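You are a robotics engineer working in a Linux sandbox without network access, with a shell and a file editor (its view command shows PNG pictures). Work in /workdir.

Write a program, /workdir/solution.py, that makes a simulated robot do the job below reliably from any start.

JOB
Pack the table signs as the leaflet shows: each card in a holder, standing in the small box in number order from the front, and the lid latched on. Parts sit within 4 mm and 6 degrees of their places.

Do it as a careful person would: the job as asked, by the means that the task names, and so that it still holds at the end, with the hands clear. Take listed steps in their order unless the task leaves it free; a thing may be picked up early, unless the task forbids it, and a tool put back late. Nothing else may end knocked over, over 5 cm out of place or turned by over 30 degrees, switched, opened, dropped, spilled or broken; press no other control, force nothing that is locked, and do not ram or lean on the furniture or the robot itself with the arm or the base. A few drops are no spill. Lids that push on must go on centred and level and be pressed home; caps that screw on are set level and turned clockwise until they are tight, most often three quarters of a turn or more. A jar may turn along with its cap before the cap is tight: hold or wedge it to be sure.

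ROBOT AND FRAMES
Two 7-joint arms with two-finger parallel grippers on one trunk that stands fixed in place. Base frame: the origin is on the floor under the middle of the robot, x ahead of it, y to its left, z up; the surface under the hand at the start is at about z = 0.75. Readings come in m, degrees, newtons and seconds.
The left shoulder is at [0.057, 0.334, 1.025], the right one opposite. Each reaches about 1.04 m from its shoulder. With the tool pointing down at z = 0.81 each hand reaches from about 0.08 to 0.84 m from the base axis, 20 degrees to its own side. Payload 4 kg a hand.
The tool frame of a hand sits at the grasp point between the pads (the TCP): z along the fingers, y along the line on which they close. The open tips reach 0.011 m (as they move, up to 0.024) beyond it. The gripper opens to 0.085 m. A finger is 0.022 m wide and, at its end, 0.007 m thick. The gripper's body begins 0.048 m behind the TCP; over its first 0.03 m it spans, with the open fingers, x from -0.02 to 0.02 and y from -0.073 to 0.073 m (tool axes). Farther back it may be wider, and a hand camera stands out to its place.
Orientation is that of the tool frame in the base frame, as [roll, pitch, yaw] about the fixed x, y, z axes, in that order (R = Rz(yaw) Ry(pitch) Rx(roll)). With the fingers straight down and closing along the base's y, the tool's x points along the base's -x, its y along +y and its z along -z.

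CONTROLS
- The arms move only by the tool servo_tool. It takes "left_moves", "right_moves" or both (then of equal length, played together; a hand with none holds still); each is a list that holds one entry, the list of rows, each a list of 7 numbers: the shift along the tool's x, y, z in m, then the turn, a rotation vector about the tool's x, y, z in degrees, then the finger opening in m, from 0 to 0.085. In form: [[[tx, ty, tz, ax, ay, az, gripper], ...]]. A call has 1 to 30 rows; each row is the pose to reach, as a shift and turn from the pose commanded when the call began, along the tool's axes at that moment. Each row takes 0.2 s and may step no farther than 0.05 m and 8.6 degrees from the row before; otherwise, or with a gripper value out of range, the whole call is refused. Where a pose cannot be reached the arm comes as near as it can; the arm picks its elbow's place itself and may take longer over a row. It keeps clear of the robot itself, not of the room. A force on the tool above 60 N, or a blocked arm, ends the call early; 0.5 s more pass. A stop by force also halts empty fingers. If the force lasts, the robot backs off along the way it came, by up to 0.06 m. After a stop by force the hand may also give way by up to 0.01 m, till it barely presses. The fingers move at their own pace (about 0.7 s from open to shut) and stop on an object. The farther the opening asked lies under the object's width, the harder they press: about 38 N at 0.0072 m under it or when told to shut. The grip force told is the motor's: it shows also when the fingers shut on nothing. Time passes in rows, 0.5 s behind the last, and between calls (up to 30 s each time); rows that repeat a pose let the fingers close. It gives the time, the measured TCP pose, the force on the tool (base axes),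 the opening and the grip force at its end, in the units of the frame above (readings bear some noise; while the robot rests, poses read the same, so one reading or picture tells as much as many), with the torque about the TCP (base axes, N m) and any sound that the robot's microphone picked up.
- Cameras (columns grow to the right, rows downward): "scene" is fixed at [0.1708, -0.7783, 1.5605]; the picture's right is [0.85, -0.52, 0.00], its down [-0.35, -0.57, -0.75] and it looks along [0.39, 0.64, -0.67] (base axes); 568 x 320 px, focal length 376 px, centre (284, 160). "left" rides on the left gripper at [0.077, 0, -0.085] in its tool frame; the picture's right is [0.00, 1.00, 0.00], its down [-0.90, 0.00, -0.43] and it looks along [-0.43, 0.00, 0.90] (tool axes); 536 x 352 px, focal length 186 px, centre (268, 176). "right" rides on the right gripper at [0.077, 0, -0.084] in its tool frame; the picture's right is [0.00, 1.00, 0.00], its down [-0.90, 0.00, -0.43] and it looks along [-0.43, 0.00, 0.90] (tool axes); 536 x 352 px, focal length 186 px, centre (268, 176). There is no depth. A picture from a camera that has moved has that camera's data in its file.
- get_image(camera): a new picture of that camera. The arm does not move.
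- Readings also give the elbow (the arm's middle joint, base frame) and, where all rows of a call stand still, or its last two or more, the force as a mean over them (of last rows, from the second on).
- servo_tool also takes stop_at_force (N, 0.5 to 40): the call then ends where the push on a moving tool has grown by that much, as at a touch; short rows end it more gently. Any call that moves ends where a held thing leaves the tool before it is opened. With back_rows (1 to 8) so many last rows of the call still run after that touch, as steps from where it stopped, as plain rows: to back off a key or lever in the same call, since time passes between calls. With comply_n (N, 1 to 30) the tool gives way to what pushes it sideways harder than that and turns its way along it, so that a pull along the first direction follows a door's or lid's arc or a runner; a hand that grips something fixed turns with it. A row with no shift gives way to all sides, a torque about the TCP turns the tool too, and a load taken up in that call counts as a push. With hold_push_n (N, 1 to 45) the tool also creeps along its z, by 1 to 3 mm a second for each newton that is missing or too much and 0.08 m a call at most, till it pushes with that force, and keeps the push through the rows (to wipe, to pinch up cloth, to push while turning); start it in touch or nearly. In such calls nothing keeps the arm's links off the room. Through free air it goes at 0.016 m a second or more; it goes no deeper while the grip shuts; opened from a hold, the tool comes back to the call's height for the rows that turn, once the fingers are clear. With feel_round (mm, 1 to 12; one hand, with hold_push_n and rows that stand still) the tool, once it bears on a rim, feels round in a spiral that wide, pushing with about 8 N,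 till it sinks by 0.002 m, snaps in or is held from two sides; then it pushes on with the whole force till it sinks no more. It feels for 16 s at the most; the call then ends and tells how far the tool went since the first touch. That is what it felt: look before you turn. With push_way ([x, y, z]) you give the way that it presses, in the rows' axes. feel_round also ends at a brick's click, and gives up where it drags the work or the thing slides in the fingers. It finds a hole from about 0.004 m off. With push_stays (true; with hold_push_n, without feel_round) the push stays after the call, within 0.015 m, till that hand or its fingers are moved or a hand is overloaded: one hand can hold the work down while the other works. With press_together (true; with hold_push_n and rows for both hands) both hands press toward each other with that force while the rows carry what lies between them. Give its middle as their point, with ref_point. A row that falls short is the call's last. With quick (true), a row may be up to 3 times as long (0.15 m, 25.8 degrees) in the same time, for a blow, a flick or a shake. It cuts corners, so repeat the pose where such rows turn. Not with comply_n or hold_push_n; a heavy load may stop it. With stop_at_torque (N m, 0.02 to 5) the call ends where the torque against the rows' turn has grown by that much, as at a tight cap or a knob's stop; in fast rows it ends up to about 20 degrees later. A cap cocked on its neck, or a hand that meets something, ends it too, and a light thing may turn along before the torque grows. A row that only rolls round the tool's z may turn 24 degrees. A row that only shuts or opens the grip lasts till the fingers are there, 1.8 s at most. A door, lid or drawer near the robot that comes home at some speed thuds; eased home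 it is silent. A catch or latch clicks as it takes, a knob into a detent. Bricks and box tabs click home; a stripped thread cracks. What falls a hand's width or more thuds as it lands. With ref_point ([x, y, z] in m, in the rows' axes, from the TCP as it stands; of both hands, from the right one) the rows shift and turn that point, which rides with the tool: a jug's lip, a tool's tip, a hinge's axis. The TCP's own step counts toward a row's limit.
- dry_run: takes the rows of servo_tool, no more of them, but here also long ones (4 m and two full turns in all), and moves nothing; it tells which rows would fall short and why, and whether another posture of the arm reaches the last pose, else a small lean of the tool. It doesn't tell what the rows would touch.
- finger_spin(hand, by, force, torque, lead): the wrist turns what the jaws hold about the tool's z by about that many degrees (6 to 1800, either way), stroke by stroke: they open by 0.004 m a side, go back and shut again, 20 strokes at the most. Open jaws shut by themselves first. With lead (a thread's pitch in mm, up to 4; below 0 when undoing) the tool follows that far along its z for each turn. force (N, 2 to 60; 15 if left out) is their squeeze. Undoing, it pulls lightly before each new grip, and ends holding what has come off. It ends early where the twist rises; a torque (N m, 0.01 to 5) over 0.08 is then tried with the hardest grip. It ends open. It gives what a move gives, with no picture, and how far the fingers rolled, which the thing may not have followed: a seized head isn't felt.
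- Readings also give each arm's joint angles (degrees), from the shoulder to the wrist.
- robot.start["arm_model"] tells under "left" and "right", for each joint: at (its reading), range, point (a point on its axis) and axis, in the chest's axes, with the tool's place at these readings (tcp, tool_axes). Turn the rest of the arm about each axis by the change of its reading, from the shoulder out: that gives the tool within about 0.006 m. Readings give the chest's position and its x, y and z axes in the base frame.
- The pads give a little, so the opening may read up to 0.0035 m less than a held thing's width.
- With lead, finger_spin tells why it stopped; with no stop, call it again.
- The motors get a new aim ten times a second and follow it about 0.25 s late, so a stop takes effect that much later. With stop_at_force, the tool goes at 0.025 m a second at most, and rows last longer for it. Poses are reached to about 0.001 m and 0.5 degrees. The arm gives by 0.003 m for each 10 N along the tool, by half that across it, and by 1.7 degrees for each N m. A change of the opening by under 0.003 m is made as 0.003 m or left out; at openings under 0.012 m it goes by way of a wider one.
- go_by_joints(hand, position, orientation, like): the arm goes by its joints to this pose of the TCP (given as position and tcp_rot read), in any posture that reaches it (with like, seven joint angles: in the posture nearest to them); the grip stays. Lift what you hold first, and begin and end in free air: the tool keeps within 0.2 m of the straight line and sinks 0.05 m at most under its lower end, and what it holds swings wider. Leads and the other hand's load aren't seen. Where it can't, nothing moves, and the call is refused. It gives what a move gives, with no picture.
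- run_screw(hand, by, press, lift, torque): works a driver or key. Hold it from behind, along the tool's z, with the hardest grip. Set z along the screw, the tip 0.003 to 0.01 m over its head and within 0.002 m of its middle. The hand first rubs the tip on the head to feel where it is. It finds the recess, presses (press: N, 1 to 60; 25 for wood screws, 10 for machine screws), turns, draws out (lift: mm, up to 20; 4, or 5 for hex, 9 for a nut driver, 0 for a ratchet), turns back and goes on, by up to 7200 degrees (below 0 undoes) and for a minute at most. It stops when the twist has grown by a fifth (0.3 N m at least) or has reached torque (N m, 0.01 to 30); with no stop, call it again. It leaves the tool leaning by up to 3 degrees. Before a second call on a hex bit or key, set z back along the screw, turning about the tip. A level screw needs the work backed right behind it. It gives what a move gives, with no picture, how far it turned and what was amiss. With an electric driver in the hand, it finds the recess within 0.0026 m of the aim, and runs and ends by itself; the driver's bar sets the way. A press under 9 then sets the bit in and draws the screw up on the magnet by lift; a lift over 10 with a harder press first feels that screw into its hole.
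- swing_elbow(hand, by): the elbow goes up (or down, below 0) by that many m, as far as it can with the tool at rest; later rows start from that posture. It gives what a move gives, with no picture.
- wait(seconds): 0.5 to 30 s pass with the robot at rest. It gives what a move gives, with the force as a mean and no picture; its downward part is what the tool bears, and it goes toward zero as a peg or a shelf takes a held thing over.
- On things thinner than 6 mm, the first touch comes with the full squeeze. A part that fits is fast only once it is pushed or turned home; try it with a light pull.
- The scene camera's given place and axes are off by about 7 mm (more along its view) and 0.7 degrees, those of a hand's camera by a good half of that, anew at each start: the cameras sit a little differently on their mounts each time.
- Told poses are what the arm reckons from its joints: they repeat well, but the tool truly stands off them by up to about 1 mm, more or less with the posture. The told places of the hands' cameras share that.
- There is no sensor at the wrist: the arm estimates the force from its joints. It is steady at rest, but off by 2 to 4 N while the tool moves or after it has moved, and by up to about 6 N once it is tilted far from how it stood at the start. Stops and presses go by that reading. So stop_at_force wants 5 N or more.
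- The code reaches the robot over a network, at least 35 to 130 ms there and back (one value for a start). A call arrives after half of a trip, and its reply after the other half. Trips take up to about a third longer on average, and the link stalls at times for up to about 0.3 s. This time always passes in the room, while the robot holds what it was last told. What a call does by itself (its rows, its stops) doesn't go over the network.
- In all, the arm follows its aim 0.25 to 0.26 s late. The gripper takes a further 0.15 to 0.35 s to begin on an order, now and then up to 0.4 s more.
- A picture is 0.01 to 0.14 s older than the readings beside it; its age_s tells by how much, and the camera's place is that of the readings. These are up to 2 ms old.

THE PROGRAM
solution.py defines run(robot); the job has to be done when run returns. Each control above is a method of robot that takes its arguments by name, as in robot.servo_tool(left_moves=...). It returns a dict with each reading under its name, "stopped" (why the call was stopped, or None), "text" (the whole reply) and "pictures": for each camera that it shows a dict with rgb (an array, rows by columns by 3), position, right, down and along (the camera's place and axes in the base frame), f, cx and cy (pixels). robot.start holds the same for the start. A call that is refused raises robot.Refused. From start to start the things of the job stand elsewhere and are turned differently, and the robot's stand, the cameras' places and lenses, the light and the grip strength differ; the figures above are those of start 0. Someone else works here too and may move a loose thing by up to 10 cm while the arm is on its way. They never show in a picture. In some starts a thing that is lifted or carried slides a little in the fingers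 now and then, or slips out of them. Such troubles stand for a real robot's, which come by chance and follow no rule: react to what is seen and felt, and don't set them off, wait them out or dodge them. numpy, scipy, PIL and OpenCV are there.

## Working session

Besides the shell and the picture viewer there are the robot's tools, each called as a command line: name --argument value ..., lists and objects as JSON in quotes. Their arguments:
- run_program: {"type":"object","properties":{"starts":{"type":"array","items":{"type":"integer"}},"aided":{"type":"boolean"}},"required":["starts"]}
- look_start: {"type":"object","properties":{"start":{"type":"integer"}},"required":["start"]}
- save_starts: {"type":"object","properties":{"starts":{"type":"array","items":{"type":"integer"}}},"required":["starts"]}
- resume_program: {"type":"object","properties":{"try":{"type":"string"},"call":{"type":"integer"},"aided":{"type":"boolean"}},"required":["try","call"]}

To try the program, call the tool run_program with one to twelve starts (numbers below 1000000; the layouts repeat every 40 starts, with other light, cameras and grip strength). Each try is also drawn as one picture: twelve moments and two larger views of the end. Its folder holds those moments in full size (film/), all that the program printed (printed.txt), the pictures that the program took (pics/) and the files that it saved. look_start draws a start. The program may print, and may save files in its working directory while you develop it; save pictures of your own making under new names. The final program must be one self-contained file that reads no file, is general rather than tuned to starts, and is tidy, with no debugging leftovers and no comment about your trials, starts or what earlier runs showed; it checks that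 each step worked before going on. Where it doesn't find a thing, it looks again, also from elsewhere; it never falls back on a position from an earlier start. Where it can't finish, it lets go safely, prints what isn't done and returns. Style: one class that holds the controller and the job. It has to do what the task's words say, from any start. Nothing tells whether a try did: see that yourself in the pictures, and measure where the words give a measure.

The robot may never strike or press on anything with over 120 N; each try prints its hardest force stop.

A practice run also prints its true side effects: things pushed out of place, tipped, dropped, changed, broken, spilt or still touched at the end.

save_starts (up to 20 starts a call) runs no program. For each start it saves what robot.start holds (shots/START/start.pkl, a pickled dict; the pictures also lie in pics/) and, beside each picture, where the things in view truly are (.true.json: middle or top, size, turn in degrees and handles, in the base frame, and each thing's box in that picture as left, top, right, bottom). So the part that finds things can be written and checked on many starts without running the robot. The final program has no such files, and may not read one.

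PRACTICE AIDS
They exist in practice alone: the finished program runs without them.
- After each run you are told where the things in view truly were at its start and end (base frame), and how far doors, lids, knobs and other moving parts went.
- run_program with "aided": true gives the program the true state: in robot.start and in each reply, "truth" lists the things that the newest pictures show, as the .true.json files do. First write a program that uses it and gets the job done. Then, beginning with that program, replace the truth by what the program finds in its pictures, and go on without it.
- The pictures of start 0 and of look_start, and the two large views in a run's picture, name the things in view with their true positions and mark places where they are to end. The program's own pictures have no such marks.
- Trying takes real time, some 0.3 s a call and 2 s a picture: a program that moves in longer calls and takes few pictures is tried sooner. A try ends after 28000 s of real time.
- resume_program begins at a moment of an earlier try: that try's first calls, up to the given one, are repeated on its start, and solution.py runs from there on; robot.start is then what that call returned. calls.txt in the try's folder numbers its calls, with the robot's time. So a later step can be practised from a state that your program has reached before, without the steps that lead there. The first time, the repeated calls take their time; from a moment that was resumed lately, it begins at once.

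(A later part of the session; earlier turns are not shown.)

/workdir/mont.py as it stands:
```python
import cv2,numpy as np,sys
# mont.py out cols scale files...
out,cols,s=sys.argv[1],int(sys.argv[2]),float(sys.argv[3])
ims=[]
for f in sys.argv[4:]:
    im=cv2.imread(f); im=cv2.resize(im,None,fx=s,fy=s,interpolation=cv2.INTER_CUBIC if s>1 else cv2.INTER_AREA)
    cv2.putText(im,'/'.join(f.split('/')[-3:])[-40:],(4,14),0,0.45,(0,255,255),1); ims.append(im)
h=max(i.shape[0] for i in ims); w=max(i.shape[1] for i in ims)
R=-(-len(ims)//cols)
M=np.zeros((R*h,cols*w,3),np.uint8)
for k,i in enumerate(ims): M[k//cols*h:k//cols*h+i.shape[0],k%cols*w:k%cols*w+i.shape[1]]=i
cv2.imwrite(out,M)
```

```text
truly, parts that move: right latch of the small box turns from 0 (shut) to 158 (open) degrees: 158 at the start, -0 to 158 on the way, 0 at the end; left latch of the small box turns from 0 (shut) to 158 (open) degrees: 158 at the start, -0 to 158 on the way, -0 at the end; brown kit box inner wall turns from 90 (shut) to 0 (open) degrees: -0 at the start, -0 to -0 on the way, -0 at the end; brown kit box left front ear turns from 90 (shut) to 0 (open) degrees: -0 at the start, -0 to -0 on the way, -0 at the end; brown kit box left side turns from 90 (shut) to 0 (open) degrees: 0 at the start, 0 to 0 on the way, 0 at the end; brown kit box wall top turns from 90 (shut) to 0 (open) degrees: -0 at the start, -0 to -0 on the way, -0 at the end; brown kit box front wall turns from 90 (shut) to 0 (open) degrees: -0 at the start, -0 to -0 on the way, -0 at the end
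Trouble: the holder has been moved.
  (call 77, picture 22)
  MISS park left [-2.3  1.5  1.5 -0.2  0.3 -0.5] [ 440.  490. 1010.   -0.  -10.  -30.] [-48.  14. -22. 100.  -4.  62.  58.] call 280
The signs are packed and the lid is latched.
t 486.8 calls 293 pictures 83

start 106: the program ran to its end; ended at 463 s after 275 calls; force stops 0; side effects: none; picture: runs/046_start106/film.png
truly, at the start (base frame, m): small clear box middle [0.595, -0.185, 0.797], turned -94.0 degrees; lid with the black handle middle [0.619, -0.502, 0.769], turned 76.0 degrees; acrylic sign holder middle [0.516, 0.04, 0.781], turned -91.0 degrees; red table card middle [0.671, 0.238, 0.791], turned -9.0 degrees; acrylic sign holder middle [0.588, 0.055, 0.781], turned -105.0 degrees; yellow table card middle [0.661, 0.179, 0.791], turned -9.0 degrees; acrylic sign holder middle [0.678, 0.043, 0.781], turned -86.0 degrees; green table card middle [0.675, 0.268, 0.791], turned -9.0 degrees; acrylic sign holder middle [0.842, -0.056, 0.781], turned -62.0 degrees; blue table card middle [0.665, 0.205, 0.791], turned -9.0 degrees; right latch of the small box middle [0.587, -0.299, 0.81], turned to 158.0 degrees (shut 0.0, open 158.0); left latch of the small box middle [0.604, -0.072, 0.81], turned to 158.0 degrees (shut 0.0, open 158.0); marker pack middle [0.565, 0.335, 0.759], turned -3.0 degrees; card rack middle [0.668, 0.222, 0.76], turned -9.0 degrees
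truly, at the end (base frame, m): small clear box middle [0.597, -0.186, 0.797], turned -95.0 degrees; lid with the black handle middle [0.597, -0.186, 0.85], turned 85.0 degrees; acrylic sign holder middle [0.577, -0.184, 0.785], turned -95.0 degrees; red table card middle [0.536, -0.181, 0.793], turned -95.0 degrees; acrylic sign holder middle [0.659, -0.192, 0.785], turned -96.0 degrees; yellow table card middle [0.577, -0.185, 0.793], turned -95.0 degrees; acrylic sign holder middle [0.536, -0.181, 0.785], turned -95.0 degrees; green table card middle [0.618, -0.189, 0.793], turned -95.0 degrees; acrylic sign holder middle [0.618, -0.188, 0.785], turned -95.0 degrees; blue table card middle [0.659, -0.192, 0.793], turned -96.0 degrees; brown kit box left front ear middle [0.517, 0.491, 0.751], turned to -0.0 degrees (shut 90.0, open 0.0); brown kit box left side middle [0.517, 0.613, 0.751], turned to 0.0 degrees (shut 90.0, open 0.0); right latch of the small box middle [0.588, -0.293, 0.84], turned to -0.0 degrees (shut 0.0, open 158.0); marker pack middle [0.565, 0.335, 0.759], turned -3.0 degrees; brown kit box front wall middle [0.64, 0.49, 0.751], turned to -0.0 degrees (shut 90.0, open 0.0); brown kit box wall top middle [0.64, 0.46, 0.751], turned to -0.0 degrees (shut 90.0, open 0.0)
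truly, parts that move: right latch of the small box turns from 0 (shut) to 158 (open) degrees: 158 at the start, -0 to 158 on the way, -0 at the end; left latch of the small box turns from 0 (shut) to 158 (open) degrees: 158 at the start, -0 to 158 on the way, -0 at the end; brown kit box left front ear turns from 90 (shut) to 0 (open) degrees: -0 at the start, -0 to -0 on the way, -0 at the end; brown kit box left side turns from 90 (shut) to 0 (open) degrees: 0 at the start, 0 to 0 on the way, 0 at the end; brown kit box inner wall turns from 90 (shut) to 0 (open) degrees: -0 at the start, -0 to -0 on the way, -0 at the end; brown kit box wall top turns from 90 (shut) to 0 (open) degrees: -0 at the start, -0 to -0 on the way, -0 at the end; brown kit box front wall turns from 90 (shut) to 0 (open) degrees: -0 at the start, -0 to -0 on the way, -0 at the end
The signs are packed and the lid is latched.
t 463.3 calls 275 pictures 76

start 107: the program ran to its end; ended at 495 s after 300 calls; force stops 0; side effects: none; picture: runs/046_start107/film.png
truly, at the start (base frame, m): small clear box middle [0.583, -0.199, 0.797], turned -89.0 degrees; lid with the black handle middle [0.562, -0.475, 0.769], turned 72.0 degrees; acrylic sign holder middle [0.467, 0.013, 0.781], turned -97.0 degrees; red table card middle [0.717, 0.219, 0.791], turned 6.0 degrees; acrylic sign holder middle [0.543, 0.05, 0.781], turned -100.0 degrees; yellow table card middle [0.723, 0.16, 0.791], turned 6.0 degrees; acrylic sign holder middle [0.629, 0.044, 0.781], turned -89.0 degrees; green table card middle [0.713, 0.249, 0.791], turned 6.0 degrees; acrylic sign holder middle [0.723, 0.028, 0.781], turned -74.0 degrees; blue table card middle [0.721, 0.186, 0.791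], turned 6.0 degrees; right latch of the small box middle [0.585, -0.312, 0.81], turned to 158.0 degrees (shut 0.0, open 158.0); left latch of the small box middle [0.581, -0.085, 0.81], turned to 158.0 degrees (shut 0.0, open 158.0); marker pack middle [0.515, 0.335, 0.759], turned -3.0 degrees
truly, at the end (base frame, m): small clear box middle [0.583, -0.199, 0.797], turned -89.0 degrees; lid with the black handle middle [0.582, -0.199, 0.85], turned 91.0 degrees; acrylic sign holder middle [0.563, -0.199, 0.785], turned -89.0 degrees; red table card middle [0.522, -0.198, 0.793], turned -89.0 degrees; acrylic sign holder middle [0.645, -0.199, 0.785], turned -90.0 degrees; yellow table card middle [0.563, -0.198, 0.793], turned -89.0 degrees; acrylic sign holder middle [0.522, -0.199, 0.785], turned -89.0 degrees; green table card middle [0.604, -0.198, 0.793], turned -89.0 degrees; acrylic sign holder middle [0.604, -0.199, 0.785], turned -89.0 degrees; blue table card middle [0.645, -0.199, 0.793], turned -89.0 degrees; brown kit box left front ear middle [0.467, 0.491, 0.751], turned to -0.0 degrees (shut 90.0, open 0.0); right latch of the small box middle [0.585, -0.321, 0.83], turned to 66.7 degrees (shut 0.0, open 158.0); brown kit box left side middle [0.467, 0.613, 0.751], turned to 0.0 degrees (shut 90.0, open 0.0); brown kit box front wall middle [0.59, 0.49, 0.751], turned to -0.0 degrees (shut 90.0, open 0.0); brown kit box wall top middle [0.59, 0.46, 0.751], turned to -0.0 degrees (shut 90.0, open 0.0); marker pack middle [0.515, 0.335, 0.759], turned -3.0 degrees
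truly, parts that move: right latch of the small box turns from 0 (shut) to 158 (open) degrees: 158 at the start, 66.7 to 158 on the way, 66.7 at the end; left latch of the small box turns from 0 (shut) to 158 (open) degrees: 158 at the start, 68.3 to 158 on the way, 68.3 at the end; brown kit box left front ear turns from 90 (shut) to 0 (open) degrees: -0 at the start, -0 to -0 on the way, -0 at the end; brown kit box inner wall turns from 90 (shut) to 0 (open) degrees: -0 at the start, -0 to -0 on the way, -0 at the end; brown kit box wall top turns from 90 (shut) to 0 (open) degrees: -0 at the start, -0 to -0 on the way, -0 at the end; brown kit box front wall turns from 90 (shut) to 0 (open) degrees: -0 at the start, -0 to -0 on the way, -0 at the end; brown kit box left side turns from 90 (shut) to 0 (open) degrees: 0 at the start, 0 to 0 on the way, 0 at the end; brown kit box right front ear turns from 90 (shut) to 0 (open) degrees: -0 at the start, -0 to -0 on the way, -0 at the end
Trouble: the box is not where it was seen.
  (call 245, picture 70)
Trouble: the box is not to be seen.
  (call 253, picture 74)
Trouble: the box is not to be seen.
  (call 261, picture 78)
Trouble: the box is not where it was seen.
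  (call 274, picture 84)
Trouble: the box is not to be seen.
  (call 282, picture 88)
Trouble: the box is not to be seen.
  (call 290, picture 92)
Trouble: the box is not to be seen.
Not done: the lid is not on, nor is what comes after that.
t 494.6 calls 300 pictures 96

start 108: the program ran to its end; ended at 494 s after 298 calls; force stops 0; side effects: none; picture: runs/046_start108/film.png
truly, at the start (base frame, m): small clear box middle [0.621, -0.169, 0.797], turned -97.0 degrees; lid with the black handle middle [0.6, -0.433, 0.769], turned -179.0 degrees; acrylic sign holder middle [0.489, 0.063, 0.781], turned -90.0 degrees; red table card middle [0.655, 0.27, 0.791], turned -13.0 degrees; acrylic sign holder middle [0.6, 0.056, 0.781], turned -84.0 degrees; yellow table card middle [0.641, 0.211, 0.791], turned -13.0 degrees; acrylic sign holder middle [0.669, 0.063, 0.781], turned -95.0 degrees; green table card middle [0.662, 0.299, 0.791], turned -13.0 degrees; acrylic sign holder middle [0.854, 0.038, 0.781], turned -78.0 degrees; blue table card middle [0.647, 0.237, 0.791], turned -13.0 degrees; card rack middle [0.651, 0.253, 0.76], turned -13.0 degrees; marker pack middle [0.565, 0.385, 0.759], turned -3.0 degrees; right latch of the small box middle [0.607, -0.282, 0.81], turned to 158.0 degrees (shut 0.0, open 158.0); left latch of the small box middle [0.635, -0.056, 0.81], turned to 158.0 degrees (shut 0.0, open 158.0); red timer middle [0.715, 0.385, 0.759], turned -95.0 degrees; brown kit box inner wall middle [0.64, 0.481, 0.751], turned to -0.0 degrees (shut 90.0, open 0.0)
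truly, at the end (base frame, m): small clear box middle [0.621, -0.171, 0.797], turned -97.0 degrees; lid with the black handle middle [0.621, -0.172, 0.85], turned -97.0 degrees; acrylic sign holder middle [0.601, -0.168, 0.785], turned -97.0 degrees; red table card middle [0.56, -0.164, 0.793], turned -97.0 degrees; acrylic sign holder middle [0.682, -0.178, 0.785], turned -97.0 degrees; yellow table card middle [0.601, -0.167, 0.793], turned -97.0 degrees; acrylic sign holder middle [0.561, -0.164, 0.785], turned -97.0 degrees; green table card middle [0.642, -0.175, 0.793], turned -97.0 degrees; acrylic sign holder middle [0.642, -0.175, 0.785], turned -97.0 degrees; blue table card middle [0.682, -0.178, 0.793], turned -97.0 degrees; brown kit box left front ear middle [0.517, 0.541, 0.751], turned to -0.0 degrees (shut 90.0, open 0.0); marker pack middle [0.565, 0.385, 0.759], turned -3.0 degrees; right latch of the small box middle [0.608, -0.278, 0.84], turned to 0.0 degrees (shut 0.0, open 158.0); brown kit box left side middle [0.517, 0.663, 0.751], turned to 0.0 degrees (shut 90.0, open 0.0); card rack middle [0.652, 0.257, 0.76], turned -13.0 degrees; table sign leaflet middle [0.841, -0.357, 0.895], turned -91.0 degrees
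truly, parts that move: right latch of the small box turns from 0 (shut) to 158 (open) degrees: 158 at the start, -0 to 158 on the way, 0 at the end; left latch of the small box turns from 0 (shut) to 158 (open) degrees: 158 at the start, -0 to 158 on the way, -0 at the end; brown kit box inner wall turns from 90 (shut) to 0 (open) degrees: -0 at the start, -0 to -0 on the way, -0 at the end; brown kit box left front ear turns from 90 (shut) to 0 (open) degrees: -0 at the start, -0 to -0 on the way, -0 at the end; brown kit box wall top turns from 90 (shut) to 0 (open) degrees: -0 at the start, -0 to -0 on the way, -0 at the end; brown kit box front wall turns from 90 (shut) to 0 (open) degrees: -0 at the start, -0 to -0 on the way, -0 at the end; brown kit box left side turns from 90 (shut) to 0 (open) degrees: 0 at the start, 0 to 0 on the way, 0 at the end; brown kit box right front ear turns from 90 (shut) to 0 (open) degrees: -0 at the start, -0 to -0 on the way, -0 at the end
Trouble: the right hand did not get a proper grip.
  (call 85, picture 23)
The signs are packed and the lid is latched.
t 494.1 calls 298 pictures 84

start 109: the program ran to its end; ended at 682 s after 406 calls; force stops 0; side effects: none; picture: runs/046_start109/film.png
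truly, at the start (base frame, m): small clear box middle [0.525, -0.091, 0.797], turned -90.0 degrees; lid with the black handle middle [0.505, -0.345, 0.769], turned 77.0 degrees; acrylic sign holder middle [0.426, 0.125, 0.781], turned -86.0 degrees; red table card middle [0.483, 0.317, 0.791], turned -14.0 degrees; acrylic sign holder middle [0.486, 0.121, 0.781], turned -87.0 degrees; yellow table card middle [0.469, 0.259, 0.791], turned -14.0 degrees; acrylic sign holder middle [0.566, 0.125, 0.781], turned -82.0 degrees; green table card middle [0.49, 0.346, 0.791], turned -14.0 degrees; acrylic sign holder middle [0.668, 0.113, 0.781], turned -85.0 degrees; blue table card middle [0.475, 0.284, 0.791], turned -14.0 degrees; right latch of the small box middle [0.525, -0.205, 0.81], turned to 158.0 degrees (shut 0.0, open 158.0); card rack middle [0.479, 0.301, 0.76], turned -14.0 degrees; left latch of the small box middle [0.525, 0.022, 0.81], turned to 158.0 degrees (shut 0.0, open 158.0); marker pack middle [0.465, 0.435, 0.759], turned -3.0 degrees; red timer middle [0.615, 0.435, 0.759], turned -95.0 degrees; table sign leaflet middle [0.76, -0.275, 0.895], turned -90.0 degrees
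truly, at the end (base frame, m): small clear box middle [0.529, -0.094, 0.797], turned -89.0 degrees; lid with the black handle middle [0.529, -0.096, 0.85], turned 91.0 degrees; acrylic sign holder middle [0.509, -0.095, 0.785], turned -89.0 degrees; red table card middle [0.467, -0.097, 0.793], turned -89.0 degrees; acrylic sign holder middle [0.59, -0.094, 0.785], turned -89.0 degrees; yellow table card middle [0.508, -0.096, 0.793], turned -89.0 degrees; acrylic sign holder middle [0.468, -0.096, 0.785], turned -89.0 degrees; green table card middle [0.548, -0.095, 0.793], turned -89.0 degrees; acrylic sign holder middle [0.549, -0.095, 0.785], turned -89.0 degrees; blue table card middle [0.59, -0.094, 0.793], turned -89.0 degrees; marker pack middle [0.465, 0.435, 0.759], turned -3.0 degrees; brown kit box left front ear middle [0.417, 0.591, 0.751], turned to -0.0 degrees (shut 90.0, open 0.0); brown kit box inner wall middle [0.54, 0.531, 0.751], turned to -0.0 degrees (shut 90.0, open 0.0); brown kit box wall top middle [0.54, 0.56, 0.751], turned to -0.0 degrees (shut 90.0, open 0.0); brown kit box front wall middle [0.54, 0.59, 0.751], turned to -0.0 degrees (shut 90.0, open 0.0); red timer middle [0.615, 0.435, 0.759], turned -95.0 degrees
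truly, parts that move: right latch of the small box turns from 0 (shut) to 158 (open) degrees: 158 at the start, -0 to 158 on the way, 0 at the end; left latch of the small box turns from 0 (shut) to 158 (open) degrees: 158 at the start, -0 to 158 on the way, -0 at the end; brown kit box inner wall turns from 90 (shut) to 0 (open) degrees: -0 at the start, -0 to -0 on the way, -0 at the end; brown kit box left front ear turns from 90 (shut) to 0 (open) degrees: -0 at the start, -0 to -0 on the way, -0 at the end; brown kit box wall top turns from 90 (shut) to 0 (open) degrees: -0 at the start, -0 to -0 on the way, -0 at the end; brown kit box front wall turns from 90 (shut) to 0 (open) degrees: -0 at the start, -0 to -0 on the way, -0 at the end; brown kit box left side turns from 90 (shut) to 0 (open) degrees: 0 at the start, 0 to 0 on the way, 0 at the end
Trouble: the left hand lost what it held.
  (call 104, picture 28)
The red card met the edge of its holder.
The red card met the edge of its holder.
The red card met the edge of its holder.
Trouble: the right hand did not get a proper grip.
  (call 286, picture 84)
  (call 352, picture 100)
The signs are packed and the lid is latched.
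t 681.7 calls 406 pictures 112

start 110: the program ran to its end; ended at 591 s after 338 calls; force stops 0; side effects: none; picture: runs/046_start110/film.png
truly, at the start (base frame, m): small clear box middle [0.595, -0.229, 0.797], turned -88.0 degrees; lid with the black handle middle [0.561, -0.499, 0.769], turned -19.0 degrees; acrylic sign holder middle [0.463, 0.015, 0.781], turned -69.0 degrees; red table card middle [0.615, 0.184, 0.791], turned 0.0 degrees; acrylic sign holder middle [0.55, 0.006, 0.781], turned -90.0 degrees; yellow table card middle [0.615, 0.124, 0.791], turned 0.0 degrees; acrylic sign holder middle [0.614, -0.009, 0.781], turned -90.0 degrees; green table card middle [0.615, 0.214, 0.791], turned 0.0 degrees; acrylic sign holder middle [0.692, -0.009, 0.781], turned 105.0 degrees; blue table card middle [0.615, 0.15, 0.791], turned 0.0 degrees; right latch of the small box middle [0.599, -0.343, 0.81], turned to 158.0 degrees (shut 0.0, open 158.0); left latch of the small box middle [0.59, -0.116, 0.81], turned to 158.0 degrees (shut 0.0, open 158.0); marker pack middle [0.515, 0.285, 0.759], turned -3.0 degrees; card rack middle [0.615, 0.167, 0.76], turned 0.0 degrees; red timer middle [0.665, 0.285, 0.759], turned -95.0 degrees; table sign leaflet middle [0.807, -0.402, 0.895], turned -91.0 degrees
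truly, at the end (base frame, m): small clear box middle [0.597, -0.238, 0.797], turned -89.0 degrees; lid with the black handle middle [0.595, -0.238, 0.85], turned 92.0 degrees; acrylic sign holder middle [0.576, -0.237, 0.785], turned -89.0 degrees; red table card middle [0.536, -0.239, 0.793], turned -88.0 degrees; acrylic sign holder middle [0.658, -0.236, 0.785], turned -89.0 degrees; yellow table card middle [0.576, -0.238, 0.793], turned -89.0 degrees; acrylic sign holder middle [0.535, -0.239, 0.785], turned -88.0 degrees; green table card middle [0.616, -0.236, 0.793], turned -89.0 degrees; acrylic sign holder middle [0.617, -0.236, 0.785], turned 91.0 degrees; blue table card middle [0.657, -0.235, 0.793], turned -89.0 degrees; brown kit box left front ear middle [0.467, 0.441, 0.751], turned to -0.0 degrees (shut 90.0, open 0.0); brown kit box left side middle [0.467, 0.563, 0.751], turned to 0.0 degrees (shut 90.0, open 0.0); right latch of the small box middle [0.599, -0.345, 0.84], turned to 0.0 degrees (shut 0.0, open 158.0); brown kit box front wall middle [0.59, 0.44, 0.751], turned to -0.0 degrees (shut 90.0, open 0.0); brown kit box inner wall middle [0.59, 0.381, 0.751], turned to -0.0 degrees (shut 90.0, open 0.0); marker pack middle [0.515, 0.285, 0.759], turned -3.0 degrees
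truly, parts that move: right latch of the small box turns from 0 (shut) to 158 (open) degrees: 158 at the start, -0 to 158 on the way, 0 at the end; left latch of the small box turns from 0 (shut) to 158 (open) degrees: 158 at the start, -0 to 158 on the way, 0 at the end; brown kit box left front ear turns from 90 (shut) to 0 (open) degrees: -0 at the start, -0 to -0 on the way, -0 at the end; brown kit box left side turns from 90 (shut) to 0 (open) degrees: 0 at the start, 0 to 0 on the way, 0 at the end; brown kit box wall top turns from 90 (shut) to 0 (open) degrees: -0 at the start, -0 to -0 on the way, -0 at the end; brown kit box front wall turns from 90 (shut) to 0 (open) degrees: -0 at the start, -0 to -0 on the way, -0 at the end; brown kit box inner wall turns from 90 (shut) to 0 (open) degrees: -0 at the start, -0 to -0 on the way, -0 at the end
  (call 204, picture 58)
  (call 230, picture 68)
Trouble: the lid is not to be seen.
  (call 279, picture 86)
The signs are packed and the lid is latched.
t 590.7 calls 338 pictures 102

start 111: the program ran to its end; ended at 520 s after 299 calls; force stops 0; side effects: none; picture: runs/046_start111/film.png
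truly, at the start (base frame, m): small clear box middle [0.577, -0.13, 0.797], turned -87.0 degrees; lid with the black handle middle [0.578, -0.424, 0.769], turned -119.0 degrees; acrylic sign holder middle [0.467, 0.145, 0.781], turned -82.0 degrees; red table card middle [0.567, 0.328, 0.791], turned -10.0 degrees; acrylic sign holder middle [0.531, 0.092, 0.781], turned -90.0 degrees; yellow table card middle [0.556, 0.269, 0.791], turned -10.0 degrees; acrylic sign holder middle [0.596, 0.141, 0.781], turned -84.0 degrees; green table card middle [0.572, 0.358, 0.791], turned -10.0 degrees; acrylic sign holder middle [0.736, 0.083, 0.781], turned -26.0 degrees; blue table card middle [0.561, 0.295, 0.791], turned -10.0 degrees; left latch of the small box middle [0.571, -0.017, 0.81], turned to 158.0 degrees (shut 0.0, open 158.0); right latch of the small box middle [0.583, -0.244, 0.81], turned to 158.0 degrees (shut 0.0, open 158.0); card rack middle [0.564, 0.312, 0.76], turned -10.0 degrees; marker pack middle [0.515, 0.435, 0.759], turned -3.0 degrees
truly, at the end (base frame, m): small clear box middle [0.579, -0.13, 0.797], turned -88.0 degrees; lid with the black handle middle [0.578, -0.131, 0.85], turned -88.0 degrees; acrylic sign holder middle [0.559, -0.13, 0.785], turned -88.0 degrees; red table card middle [0.518, -0.133, 0.793], turned -88.0 degrees; acrylic sign holder middle [0.64, -0.128, 0.785], turned -88.0 degrees; yellow table card middle [0.559, -0.131, 0.793], turned -88.0 degrees; acrylic sign holder middle [0.518, -0.132, 0.785], turned -88.0 degrees; green table card middle [0.599, -0.13, 0.793], turned -88.0 degrees; acrylic sign holder middle [0.599, -0.129, 0.785], turned 92.0 degrees; blue table card middle [0.64, -0.129, 0.793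], turned -88.0 degrees; marker pack middle [0.515, 0.435, 0.759], turned -3.0 degrees; brown kit box left front ear middle [0.467, 0.591, 0.751], turned to -0.0 degrees (shut 90.0, open 0.0); brown kit box inner wall middle [0.59, 0.531, 0.751], turned to -0.0 degrees (shut 90.0, open 0.0); brown kit box wall top middle [0.59, 0.56, 0.751], turned to -0.0 degrees (shut 90.0, open 0.0); brown kit box front wall middle [0.59, 0.59, 0.751], turned to -0.0 degrees (shut 90.0, open 0.0); card rack middle [0.565, 0.316, 0.76], turned -10.0 degrees
truly, parts that move: left latch of the small box turns from 0 (shut) to 158 (open) degrees: 158 at the start, -0 to 158 on the way, -0 at the end; right latch of the small box turns from 0 (shut) to 158 (open) degrees: 158 at the start, -0 to 158 on the way, -0 at the end; brown kit box left front ear turns from 90 (shut) to 0 (open) degrees: -0 at the start, -0 to -0 on the way, -0 at the end; brown kit box inner wall turns from 90 (shut) to 0 (open) degrees: -0 at the start, -0 to -0 on the way, -0 at the end; brown kit box wall top turns from 90 (shut) to 0 (open) degrees: -0 at the start, -0 to -0 on the way, -0 at the end; brown kit box front wall turns from 90 (shut) to 0 (open) degrees: -0 at the start, -0 to -0 on the way, -0 at the end
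Trouble: the right hand did not get a proper grip.
  (call 236, picture 67)
The signs are packed and the lid is latched.
t 519.8 calls 299 pictures 83
```

```bash
cd /workdir; tail -32 runs/046_start107/log.txt | cut -c1-170; echo; grep -n "call 3[01]" runs/046_start102/log.txt | head; sed -n 296,314p runs/046_start102/joints.txt; sed -n 298,316p runs/046_start102/calls.txt | cut -c1-200
```

```text
 50 measure_card  CARD_FACE blue   q 0.85 step [ 0.5 -0.  -0.4  0.   0.2 -0. ] err [ 1.3 -0.7 -0.1] yaw -0.1 tilt 0
 51 insert_card   BOX       pale   q 0.73 step [-0.1  0.  -0.2  0.   0.   0. ] err [-1.  -0.9 -0.2] yaw 0.0 tilt 0
 52 insert_card   BOX       pale   q 0.59 step [-0.  -0.   0.2  0.   0.   0. ] err [ 0.1 -0.   0.2] yaw -0.0 tilt 0
 54 card_seated   BOX       pale   q 0.77 step [-0.1 -0.1 -0.7  0.   0.   0. ] err [-0.4  0.4 -0.7] yaw -0.1 tilt 0
 54 card_seated   CARD_TOP  blue   q 0.71 step [ 0.1 -0.4  0.6  0.   0.5 -0.1] err [ 0.4  1.4 -0.1] yaw -0.3 tilt 0
 55 see_latch     BOX       pale   q 0.45 step [ 0.   0.1  0.   0.   0.  -0. ] err [-1.4 -2.4 -0.7] yaw -0.3 tilt 0
 55 latch left 162 true [157.8]
 57 latch_raised  BOX       pale   q 0.77 step [ 0.  -0.  -0.3  0.   0.   0. ] err [-0.  -0.7 -0.3] yaw -0.3 tilt 0
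 58 see_latch     BOX       pale   q 0.53 step [ 0.  -0.1  0.   0.   0.   0. ] err [-0.5 -1.1 -0.3] yaw -0.5 tilt 0
 58 latch left 70 true [68.3]
 60 latch_raised  BOX       pale   q 0.70 step [-0.1 -0.1  0.1  0.   0.  -0. ] err [ 0.6 -1.   0.1] yaw -0.6 tilt 0
 61 see_latch     BOX       pale   q 0.59 step [-0.   0.1  0.   0.   0.   0.1] err [ 0.6 -1.8  0.1] yaw -0.5 tilt 0
 61 latch right 154 true [157.7]
 63 latch_raised  BOX       pale   q 0.73 step [ 0.  -0.   0.1  0.   0.  -0. ] err [ 0.6 -0.8  0.1] yaw -0.6 tilt 0
 64 see_latch     BOX       pale   q 0.61 step [0.  0.2 0.  0.  0.  0. ] err [ 0.8 -1.1  0.1] yaw -0.6 tilt 0
 64 latch right 66 true [66.7]
 66 lid_seated    BOX       pale   q 0.73 step [-0.   0.  -0.2  0.   0.   0. ] err [ 0.8 -0.6 -0.2] yaw -0.6 tilt 0
 66 lid_seated    LID       pale   q 0.52 step [-0.7  3.  -6.4 -1.8  0.2 -0.3] err [274.4 -20.9  74.7] yaw 18.1 tilt 0
 67 take_lid      LID       pale   q 0.89 step [ 0.1  0.  -0.1  0.   0.  -0. ] err [-0.  -0.3 -0.1] yaw -0.4 tilt 0
 68 put_lid_on    BOX       pale   q 0.60 step [-0.1  0.1 -0.7  0.   0.  -0. ] err [ 0.4 -1.2 -0.7] yaw -0.6 tilt 0
 68 put_lid_on    LID       pale   q 0.74 step [-0.  -0.6  0.  -0.   0.4  0.1] err [-0.6 -0.7  0.6] yaw -0.3 tilt 0
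    call 239 t 402.6 set_down [] stopped in row 9 (right hand): the force on the tool changed by as muc
    set down [0.9 0.1 1.4 0.  0.  0.3]
 70 lid_seated    BOX       pale   q 0.39 step [2.4 2.6 4.  0.  0.  0.3] err [3.3 2.1 4. ] yaw -0.4 tilt 0
SURVEY call 245 t 408.5 picture 71
SURVEY call 253 t 418.9 picture 75
SURVEY call 261 t 430.6 picture 79
 82 survey        EDGE      bright q 1.08 step [-49.9   0.    0.    0.    0.   -0.1]
 84 lid_seated    BOX       pale   q 0.34 step [2.5 2.5 3.6 0.  0.  0.3] err [3.4 2.3 3.6] yaw -0.3 tilt 0
SURVEY call 274 t 454.3 picture 85
SURVEY call 282 t 464.6 picture 89
SURVEY call 290 t 475.8 picture 93

94:    call 313 t 595.0 release [] stopped in row 5 (left hand): the arm was blocked (hand on the other a
95:SURVEY call 313 t 595.0 picture 74
296 see_flat
297 take_flat_card [ 10  35 -38  96  32  38 -16] [-39  13 -12 100  -7  62  61]
298 take_flat_card [-39  81 -59 113   0  13  12] [-39  13 -12 100  -7  62  61]
299 approach [-33  84 -58 112   0   8  12] [-39  13 -12 100  -7  62  61]
300 take_flat_card [-34  86 -59 112   0   8  13] [-39  13 -12 100  -7  62  61]
301 take_flat_card [-33  78 -61 114  -4  10   9] [-39  13 -12 100  -7  62  61]
302 grasp [-33  78 -61 114  -4  10   9] [-39  13 -12 100  -7  62  61]
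303 measure_card [-36  62 -69 114 -11  19   0] [-39  13 -12 100  -7  62  61]
304 measure_card [ 23  51 -28  52  22  81 -31] [-39  13 -12 100  -7  62  61]
305 measure_card [ 23  51 -28  52  22  81 -31] [-38  52 -44 102 -44  37 121]
306 measure_card
307 park [ 23  51 -28  52  22  81 -31] [-39  13 -12 100  -7  62  60]
308 hand_over [ 13  46 -45  69  33  78  33] [-39  13 -11 100  -7  62  60]
309 hand_over [ 13  46 -45  69  33  78  33] [-20  33 -36  94 -23  53  94]
310 approach [ 13  46 -46  69  33  78  34] [-16  38 -36  97 -24  44  94]
311 grasp [ 13  46 -46  69  33  78  34] [-16  38 -36  97 -24  44  94]
312 release [ 13  46 -46  69  33  78  34] [-16  38 -36  97 -24  44  94]
313 release [ 18  49 -43  60  32  90  36] [-17  38 -38  96 -25  46  94]
314 survey [-34   6 -33 103   3  50   1] [-17  38 -38  96 -25  46  94]
298 559.4 s servo_tool
299 561.8 s servo_tool
300 563.2 s servo_tool
301 564.8 s servo_tool
302 565.6 s servo_tool
303 567.2 s servo_tool
304 570.4 s servo_tool
305 574.3 s servo_tool
306 574.4 s get_image
307 578.4 s servo_tool
308 582.4 s servo_tool
309 587.3 s servo_tool
310 590.3 s servo_tool
311 591.7 s servo_tool
312 592.9 s servo_tool
313 595.0 s servo_tool
314 600.0 s servo_tool
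315 600.1 s get_image
316 604.3 s servo_tool
```

```bash
cd /workdir; python mont.py v/a.png 3 0.9 runs/046_start107/v_069*.png runs/046_start107/v_070*.png runs/046_start107/v_071*.png runs/046_start107/v_072*.png runs/046_start107/v_073*.png runs/046_start107/v_074*.png
```

```text
(no output)
```

View /workdir/v/a.png

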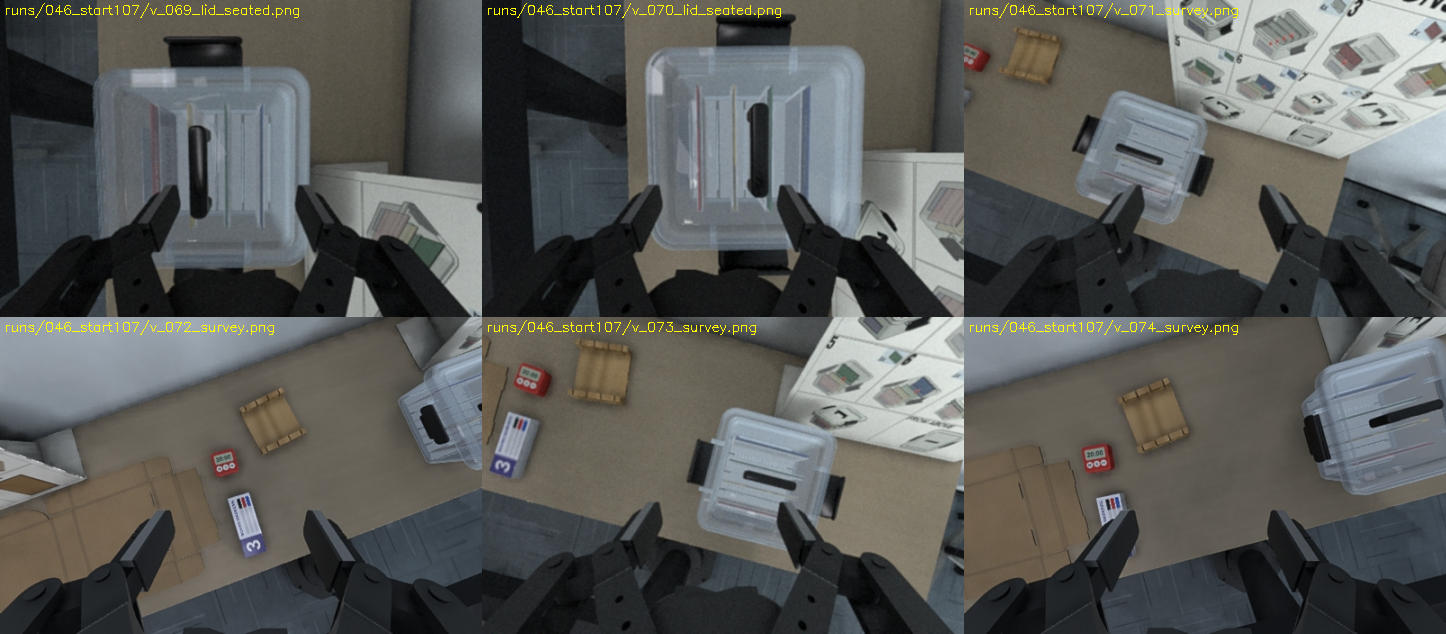

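```bash
cd /workdir; f(){ echo "== $1"; grep -n -B$3 -A$4 "$2" runs/046_start$1/log.txt | cut -d- -f2- | cut -c1-165; }; f 101 "SURVEY call 94" 7 6; f 103 "SURVEY call 93" 7 6; f 110 "SURVEY call 204" 6 5;  f 110 "SURVEY call 230" 6 6; f 110 "SURVEY call 279" 6 6
```

```text
== 101
 21 bay_filled    HOLDER    pale   q -0.00 step [-4.  -4.   0.   0.   0.   2.2] err [-0.9 37.1 -0.2] yaw 3.0 tilt 0
 22 take_holder   HOLDER    pale   q 0.59 step [-0. -0.  0.  0.  0.  0.] err [-0.6  0.1  0. ] yaw 0.5 tilt 0
 23 take_holder   HOLDER    pale   q 0.69 step [ 0.1  0.   0.   0.   0.  -0.2] err [-0.5  0.1  0. ] yaw 0.3 tilt 0
    call 86 t 149.5 set_down [] stopped in row 6 (left hand): the force on the tool changed by as much
    set down [0.6 1.  0.4 0.1 0.1 0.2]
 25 bay_filled    BOX       pale   q 0.83 step [-0.   0.   0.1  0.   0.  -0. ] err [0.1 0.1 0.1] yaw -0.2 tilt 0
 25 bay_filled    HOLDER    pale   q -0.02 step [-4. -4.  0.  0.  0.  2.] err [-1.3 37.2  0.1] yaw 2.7 tilt 0
38:SURVEY call 94 t 162.4 picture 26
 29 survey        EDGE      bright q 1.04 step [50.5  0.   0.   0.   0.  -0.1]
 31 bay_filled    BOX       pale   q 0.83 step [-0.  0.  0.  0.  0. -0.] err [0.1 0.5 0. ] yaw -0.3 tilt 0
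 31 bay_filled    HOLDER    pale   q -0.00 step [-4.  -4.   0.   0.   0.   2.1] err [-0.9 37.1  0. ] yaw 2.8 tilt 0
 32 take_holder   HOLDER    pale   q 0.82 step [ 0.  0.  0.  0.  0. -0.] err [0.5 0.3 0. ] yaw -0.3 tilt 0
 33 take_holder   HOLDER    pale   q 0.78 step [-0.1 -0.   0.   0.   0.   0. ] err [0.4 0.3 0. ] yaw -0.3 tilt 0
 34 enter_bay     BOX       pale   q 0.79 step [-0.  -0.  -0.5  0.   0.   0. ] err [-0.1  0.6 -0.5] yaw -0.4 tilt 0
== 103
 21 bay_filled    HOLDER    pale   q 0.03 step [-4.  -2.6  0.   0.   0.  -0.5] err [-4.8 38.4 -0.6] yaw 0.0 tilt 0
 22 take_holder   HOLDER    pale   q 0.87 step [-0.  0.  0.  0.  0.  0.] err [0.3 0.7 0. ] yaw -0.4 tilt 0
 23 take_holder   HOLDER    pale   q 0.79 step [-0.1 -0.2  0.   0.   0.   0.1] err [0.2 0.5 0. ] yaw -0.3 tilt 0
    call 85 t 148.8 set_down [] stopped in row 6 (left hand): the force on the tool changed by as much
    set down [-0.2  1.3 -0.1  0.1 -0.  -0. ]
 25 bay_filled    BOX       pale   q 0.80 step [-0.1  0.  -0.4  0.   0.   0.1] err [-0.6 -0.8 -0.4] yaw -0.4 tilt 0
 25 bay_filled    HOLDER    pale   q 0.02 step [-4.  -2.7  0.   0.   0.  -0.7] err [-4.6 38.3 -0.4] yaw -0.1 tilt 0
38:SURVEY call 93 t 160.1 picture 26
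 29 survey        EDGE      bright q 1.11 step [-49.6   0.    0.    0.    0.   -0.1]
 31 bay_filled    BOX       pale   q 0.80 step [-0.1  0.1 -0.2  0.   0.  -0. ] err [-0.5 -0.8 -0.2] yaw -0.5 tilt 0
 31 bay_filled    HOLDER    pale   q 0.04 step [ 4.  -2.7  0.   0.   0.  -0.5] err [ 3.5 38.3 -0.2] yaw 0.0 tilt 0
 32 take_holder   HOLDER    pale   q 0.86 step [-0.  0.  0.  0.  0.  0.] err [-1.4 -0.1  0. ] yaw 0.5 tilt 0
 33 take_holder   HOLDER    pale   q 0.78 step [0.5 0.1 0.  0.  0.  0. ] err [-0.9  0.   0. ] yaw 0.5 tilt 0
 34 enter_bay     BOX       pale   q 0.82 step [-0.1  0.  -0.4  0.   0.  -0.1] err [-0.7 -0.8 -0.4] yaw -0.5 tilt 0
== 110
 55 see_latch     BOX       pale   q 0.62 step [ 0. -0.  0.  0.  0.  0.] err [-0.8  0.1  1.3] yaw 0.2 tilt 0
 55 latch left 148 true [157.8]
    call 195 t 331.9 raise_latch [] stopped in row 9 (left hand): the force on the tool changed by as much
 57 latch_raised  BOX       pale   q 0.74 step [-0.1  0.1  1.2  0.   0.   0.1] err [-0.4 -0.7  1.2] yaw -0.2 tilt 0
 58 see_latch     BOX       pale   q 0.65 step [-0.1  0.   0.   0.   0.  -0.1] err [-0.7 -0.   1.2] yaw -0.4 tilt 0
 58 latch left 144 true [142.5]
78:SURVEY call 204 t 347.4 picture 59
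 62 survey        EDGE      bright q 1.11 step [-50.1   0.    0.    0.    0.   -0.1]
 64 latch_raised  BOX       pale   q 0.73 step [-0.1  0.1  1.1  0.   0.   0. ] err [-0.3 -0.7  1.1] yaw -0.3 tilt 0
 65 see_latch     BOX       pale   q 0.65 step [-0.   0.1  0.   0.   0.   0. ] err [-0.1  0.4  1.1] yaw -0.1 tilt 0
 65 latch left 144 true [142.5]
 67 latch_raised  BOX       pale   q 0.74 step [-0.1  0.   1.   0.   0.   0. ] err [-0.4 -0.9  1. ] yaw 0.2 tilt 0
== 110
 64 latch_raised  BOX       pale   q 0.73 step [-0.1  0.1  1.1  0.   0.   0. ] err [-0.3 -0.7  1.1] yaw -0.3 tilt 0
 65 see_latch     BOX       pale   q 0.65 step [-0.   0.1  0.   0.   0.   0. ] err [-0.1  0.4  1.1] yaw -0.1 tilt 0
 65 latch left 144 true [142.5]
 67 latch_raised  BOX       pale   q 0.74 step [-0.1  0.   1.   0.   0.   0. ] err [-0.4 -0.9  1. ] yaw 0.2 tilt 0
 68 see_latch     BOX       pale   q 0.64 step [ 0.  -0.1  0.   0.   0.  -0. ] err [-0.2 -1.4  1. ] yaw 0.1 tilt 0
 68 latch left 100 true [94.5]
86:SURVEY call 230 t 394.9 picture 69
 72 survey        EDGE      bright q 1.13 step [-50.6   0.    0.    0.    0.   -0.1]
 74 latch_raised  BOX       pale   q 0.73 step [-0.   0.2  1.   0.   0.  -0. ] err [-0.5 -0.9  1. ] yaw 0.1 tilt 0
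 75 see_latch     BOX       pale   q 0.63 step [-0.  -0.1  0.   0.   0.  -0. ] err [-0.2 -0.3  1. ] yaw 0.2 tilt 0
 75 latch left 102 true [94.5]
 77 latch_raised  BOX       pale   q 0.74 step [-0.1  0.2  0.9  0.   0.   0.1] err [-0.2 -0.9  0.9] yaw 0.2 tilt 0
 78 see_latch     BOX       pale   q 0.65 step [ 0. -0.  0.  0.  0. -0.] err [-1.1 -1.4  0.9] yaw -0.0 tilt 0
== 110
 81 latch right 156 true [157.7]
 83 latch_raised  BOX       pale   q 0.67 step [-0.  0. -0.  0.  0. -0.] err [-0.8 -0.2 -0. ] yaw 0.2 tilt 0
 84 see_latch     BOX       pale   q 0.60 step [-0.  0.  0.  0.  0.  0.] err [-0.9  0.4 -0. ] yaw 0.3 tilt 0
 84 latch right 66 true [66.5]
 86 lid_seated    BOX       pale   q 0.68 step [-0.1  0.   0.   0.   0.   0. ] err [-0.4  0.1  0. ] yaw 0.2 tilt 0
 86 lid_seated    LID       pale   q 0.33 step [-1.5  3.1 -7.2 -1.4 -1.1 -0.5] err [260.1 -36.   68.1] yaw 19.7 tilt 0
102:SURVEY call 279 t 481.7 picture 87
 90 survey        EDGE      bright q 1.10 step [-49.3   0.    0.    0.    0.   -0.1]
 92 lid_seated    BOX       pale   q 0.68 step [ 0. -0.  0.  0.  0.  0.] err [-0.5 -0.   0. ] yaw 0.1 tilt 0
 92 lid_seated    LID       pale   q 0.33 step [-4.9 -2.3 -9.8  4.6 -0.7 -0.5] err [256.3 -35.7  71.2] yaw 19.6 tilt 0
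 93 take_lid      LID       pale   q 0.85 step [-0.   0.  -0.1  0.   0.   0. ] err [-0.   1.1 -0.1] yaw 0.4 tilt 0
 94 put_lid_on    BOX       pale   q 0.60 step [-0.  -0.   0.3  0.   0.  -0. ] err [-0.6 -0.3  0.3] yaw 0.1 tilt 0
 94 put_lid_on    LID       pale   q 0.62 step [ 1.  -0.9  2.1 -0.   1.1  1. ] err [ 0.9 -1.2  1.5] yaw 1.1 tilt 0
```

```bash
cd /workdir; f(){ echo "== $1"; grep -n -B$3 -A$4 "$2" runs/046_start$1/log.txt | cut -d- -f2- | cut -c1-165; }; f 108 "SURVEY call 85" 3 6; f 111 "SURVEY call 236" 2 5; f 109 "SURVEY call 286" 2 5; f 109 "SURVEY call 352" 4 6; echo; grep -n "insert_card \[\]" -B3 runs/046_start104/log.txt runs/046_start109/log.txt | cut -c20-190
```

```text
== 108
 21 bay_filled    HOLDER    pale   q 0.02 step [-4.  -2.5  0.   0.   0.  -0.7] err [-4.  39.3 -0.3] yaw -0.7 tilt 0
 22 take_holder   HOLDER    pale   q 0.87 step [-0.  0.  0.  0.  0.  0.] err [0.2 0.4 0. ] yaw -0.3 tilt 0
 23 take_holder   HOLDER    pale   q 0.85 step [0.2 0.1 0.  0.  0.  0. ] err [0.5 0.6 0. ] yaw -0.2 tilt 0
34:SURVEY call 85 t 138.3 picture 24
 27 survey        EDGE      bright q 1.09 step [-0.3  0.   0.   0.   0.  -0. ]
 29 bay_filled    BOX       pale   q 0.79 step [ 0.   0.1 -0.2  0.   0.  -0. ] err [-0.7  0.  -0.2] yaw -0.0 tilt 0
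 29 bay_filled    HOLDER    pale   q 0.00 step [-4.  -3.   0.   0.   0.   0.5] err [-3.2 38.8 -0.2] yaw 0.4 tilt 0
 30 take_holder   HOLDER    pale   q 0.86 step [-0.1 -0.   0.   0.   0.  -0. ] err [0.8 0.8 0. ] yaw -0.7 tilt 0
 31 take_holder   HOLDER    pale   q 0.90 step [-0.1 -0.4  0.   0.   0.   0.2] err [0.6 0.4 0. ] yaw -0.5 tilt 0
 32 enter_bay     BOX       pale   q 0.73 step [-0.1  0.  -0.3  0.   0.   0. ] err [-1.2  0.4 -0.3] yaw -0.2 tilt 0
== 111
 66 lid_seated    LID       pale   q 0.37 step [  5.9  -3.3 -10.    4.6   3.8   0.4] err [295.2 -12.2  91.2] yaw 32.1 tilt 0
 67 take_lid      LID       pale   q 0.84 step [-0.   0.  -0.6  0.   0.  -0. ] err [-0.5 -0.6 -0.6] yaw -0.4 tilt 0
86:SURVEY call 236 t 413.0 picture 68
 71 survey        EDGE      bright q 1.13 step [-49.1   0.    0.    0.    0.   -0.1]
 73 lid_seated    BOX       pale   q 0.71 step [-0.  -0.   0.1  0.   0.  -0. ] err [-0.1 -0.1  0.1] yaw -0.5 tilt 0
 73 lid_seated    LID       pale   q 0.40 step [-3.2  5.  -5.4 -4.4  1.9 -0.3] err [222.  -24.1  81.4] yaw 29.1 tilt 0
 74 take_lid      LID       pale   q 0.80 step [-0.2  0.  -0.9  0.   0.   0.1] err [-0.2 -0.1 -0.9] yaw -0.1 tilt 0
 75 put_lid_on    BOX       pale   q 0.62 step [ 0.   0.   0.2  0.   0.  -0. ] err [-0.3 -1.1  0.2] yaw -0.4 tilt 0
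== 109
 83 lid_seated    LID       pale   q 0.41 step [-1.4  2.6 -7.6 -1.2 -0.5 -0.5] err [252.6 -17.   70.6] yaw 12.8 tilt 0
 84 take_lid      LID       pale   q 0.92 step [ 0.1  0.2 -0.7  0.   0.  -0. ] err [ 1.4  0.5 -0.7] yaw -0.4 tilt 0
105:SURVEY call 286 t 492.4 picture 85
 88 survey        EDGE      bright q 1.18 step [-100.    0.    0.    0.    0.    0.]
 90 lid_seated    BOX       pale   q 0.77 step [ 0.  -0.   0.1  0.   0.  -0. ] err [-0.3  0.5  0.1] yaw 0.2 tilt 0
 90 lid_seated    LID       pale   q 0.41 step [-2.8  4.8 -7.2 -2.7 -1.4 -0.8] err [311.4 -43.3  64. ] yaw 12.5 tilt 0
 91 take_lid      LID       pale   q 0.93 step [-0.1  0.1 -0.9  0.   0.   0. ] err [ 0.7  0.5 -0.9] yaw -0.3 tilt 0
 92 put_lid_on    BOX       pale   q 0.67 step [ 0.1 -0.  -0.5  0.   0.   0. ] err [-0.8  0.7 -0.5] yaw 0.1 tilt 0
== 109
 99 see_latch     BOX       pale   q 0.33 step [ 0.  -0.1  0.   0.   0.   0. ] err [-1.1 -2.2 -0.2] yaw 0.7 tilt 0
 99 latch right 0 true [0.0]
100 see_latch     BOX       pale   q 0.39 step [ 0.1  0.   0.   0.   0.  -0. ] err [-0.2  1.2 -0.2] yaw 0.3 tilt 0
100 latch left 16 true [16.4]
128:SURVEY call 352 t 591.9 picture 101
104 survey        EDGE      bright q 1.12 step [-100.2    0.     0.     0.     0.     0. ]
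106 lid_seated    BOX       pale   q 0.51 step [-0.1  0.1 -0.3  0.   0.  -0. ] err [-0.4  0.7 -0.3] yaw 0.4 tilt 0
106 lid_seated    LID       pale   q 0.79 step [-1.8 -0.5  1.1  0.   0.4  0.2] err [1.1 0.8 0.8] yaw 0.7 tilt 0
107 see_latch     BOX       pale   q 0.34 step [-0.4 -2.3  0.   0.   0.   0.1] err [-0.9 -2.2 -0.3] yaw 0.6 tilt 0
107 latch right 0 true [0.0]
108 see_latch     BOX       pale   q 0.39 step [-0.  -0.1  0.   0.   0.  -0. ] err [-0.1  1.5 -0.3] yaw 0.3 tilt 0

og.txt-43- 29 measure_card  CARD_FACE red    q 0.88 step [-0.6 -0.4 -0.6  0.  -0.1 -0. ] err [-0.3 -0.3 -0.5] yaw 0.1 tilt 0
og.txt-44- 30 insert_card   BOX       pale   q 0.80 step [ 0.  -0.1 -0.2  0.   0.  -0. ] err [ 0.6 -0.2 -0.2] yaw 0.1 tilt 0
og.txt-45- 31 insert_card   BOX       pale   q 0.80 step [ 0.3 -0.2 -0.8  0.   0.  -0. ] err [ 0.6 -0.7 -0.8] yaw -0.0 tilt 0
og.txt:46:    call 114 t 196.3 insert_card [] stopped in row 15 (left hand): the force on the tool changed by as muc

og.txt-50- 37 measure_card  CARD_FACE red    q 0.85 step [-7.3  0.3  7.4  0.   7.1  0. ] err [-0.6  0.8 -0.4] yaw 0.1 tilt 7
og.txt-51- 38 insert_card   BOX       pale   q 0.82 step [ 0.  -0.  -0.2  0.   0.   0. ] err [ 0.3  0.5 -0.2] yaw -0.3 tilt 0
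og.txt-52- 39 insert_card   BOX       pale   q 0.76 step [ 0.3 -0.2 -0.7  0.   0.  -0.1] err [ 0.3  0.6 -0.7] yaw -0.2 tilt 0
og.txt:53:    call 135 t 230.8 insert_card [] stopped in row 15 (left hand): the force on the tool changed by as muc
og.txt-54- 40 measure_card  CARD_FACE red    q 0.82 step [-0.3 -0.8  0.6 -0.   0.   0. ] err [-0.1 -0.6 -0.1] yaw 0.1 tilt 1
og.txt-55- 41 insert_card   BOX       pale   q 0.83 step [ 0.1 -0.  -0.2  0.   0.   0.1] err [ 0.   0.7 -0.2] yaw -0.3 tilt 0
og.txt-56- 42 insert_card   BOX       pale   q 0.78 step [ 0.2 -0.1 -0.4  0.   0.  -0. ] err [ 0.2  0.  -0.4] yaw -0.3 tilt 0
og.txt:57:    call 145 t 252.8 insert_card [] stopped in row 15 (left hand): the force on the tool changed by as muc
og.txt-58- 43 measure_card  CARD_FACE red    q 0.82 step [ 0.2 -0.4 -0.4 -0.  -0.2  0. ] err [-0.5  0.6  0.1] yaw -0.2 tilt 1
og.txt-59- 44 insert_card   BOX       pale   q 0.82 step [ 0.3  0.1 -0.7  0.   0.  -0. ] err [-0.   0.6 -0.7] yaw -0.3 tilt 0
og.txt-60- 45 insert_card   BOX       pale   q 0.77 step [ 0.1 -0.1 -0.3  0.   0.  -0. ] err [ 0.4  0.4 -0.3] yaw -0.3 tilt 0
og.txt:61:    call 155 t 274.5 insert_card [] stopped in row 14 (left hand): the force on the tool changed by as muc
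```

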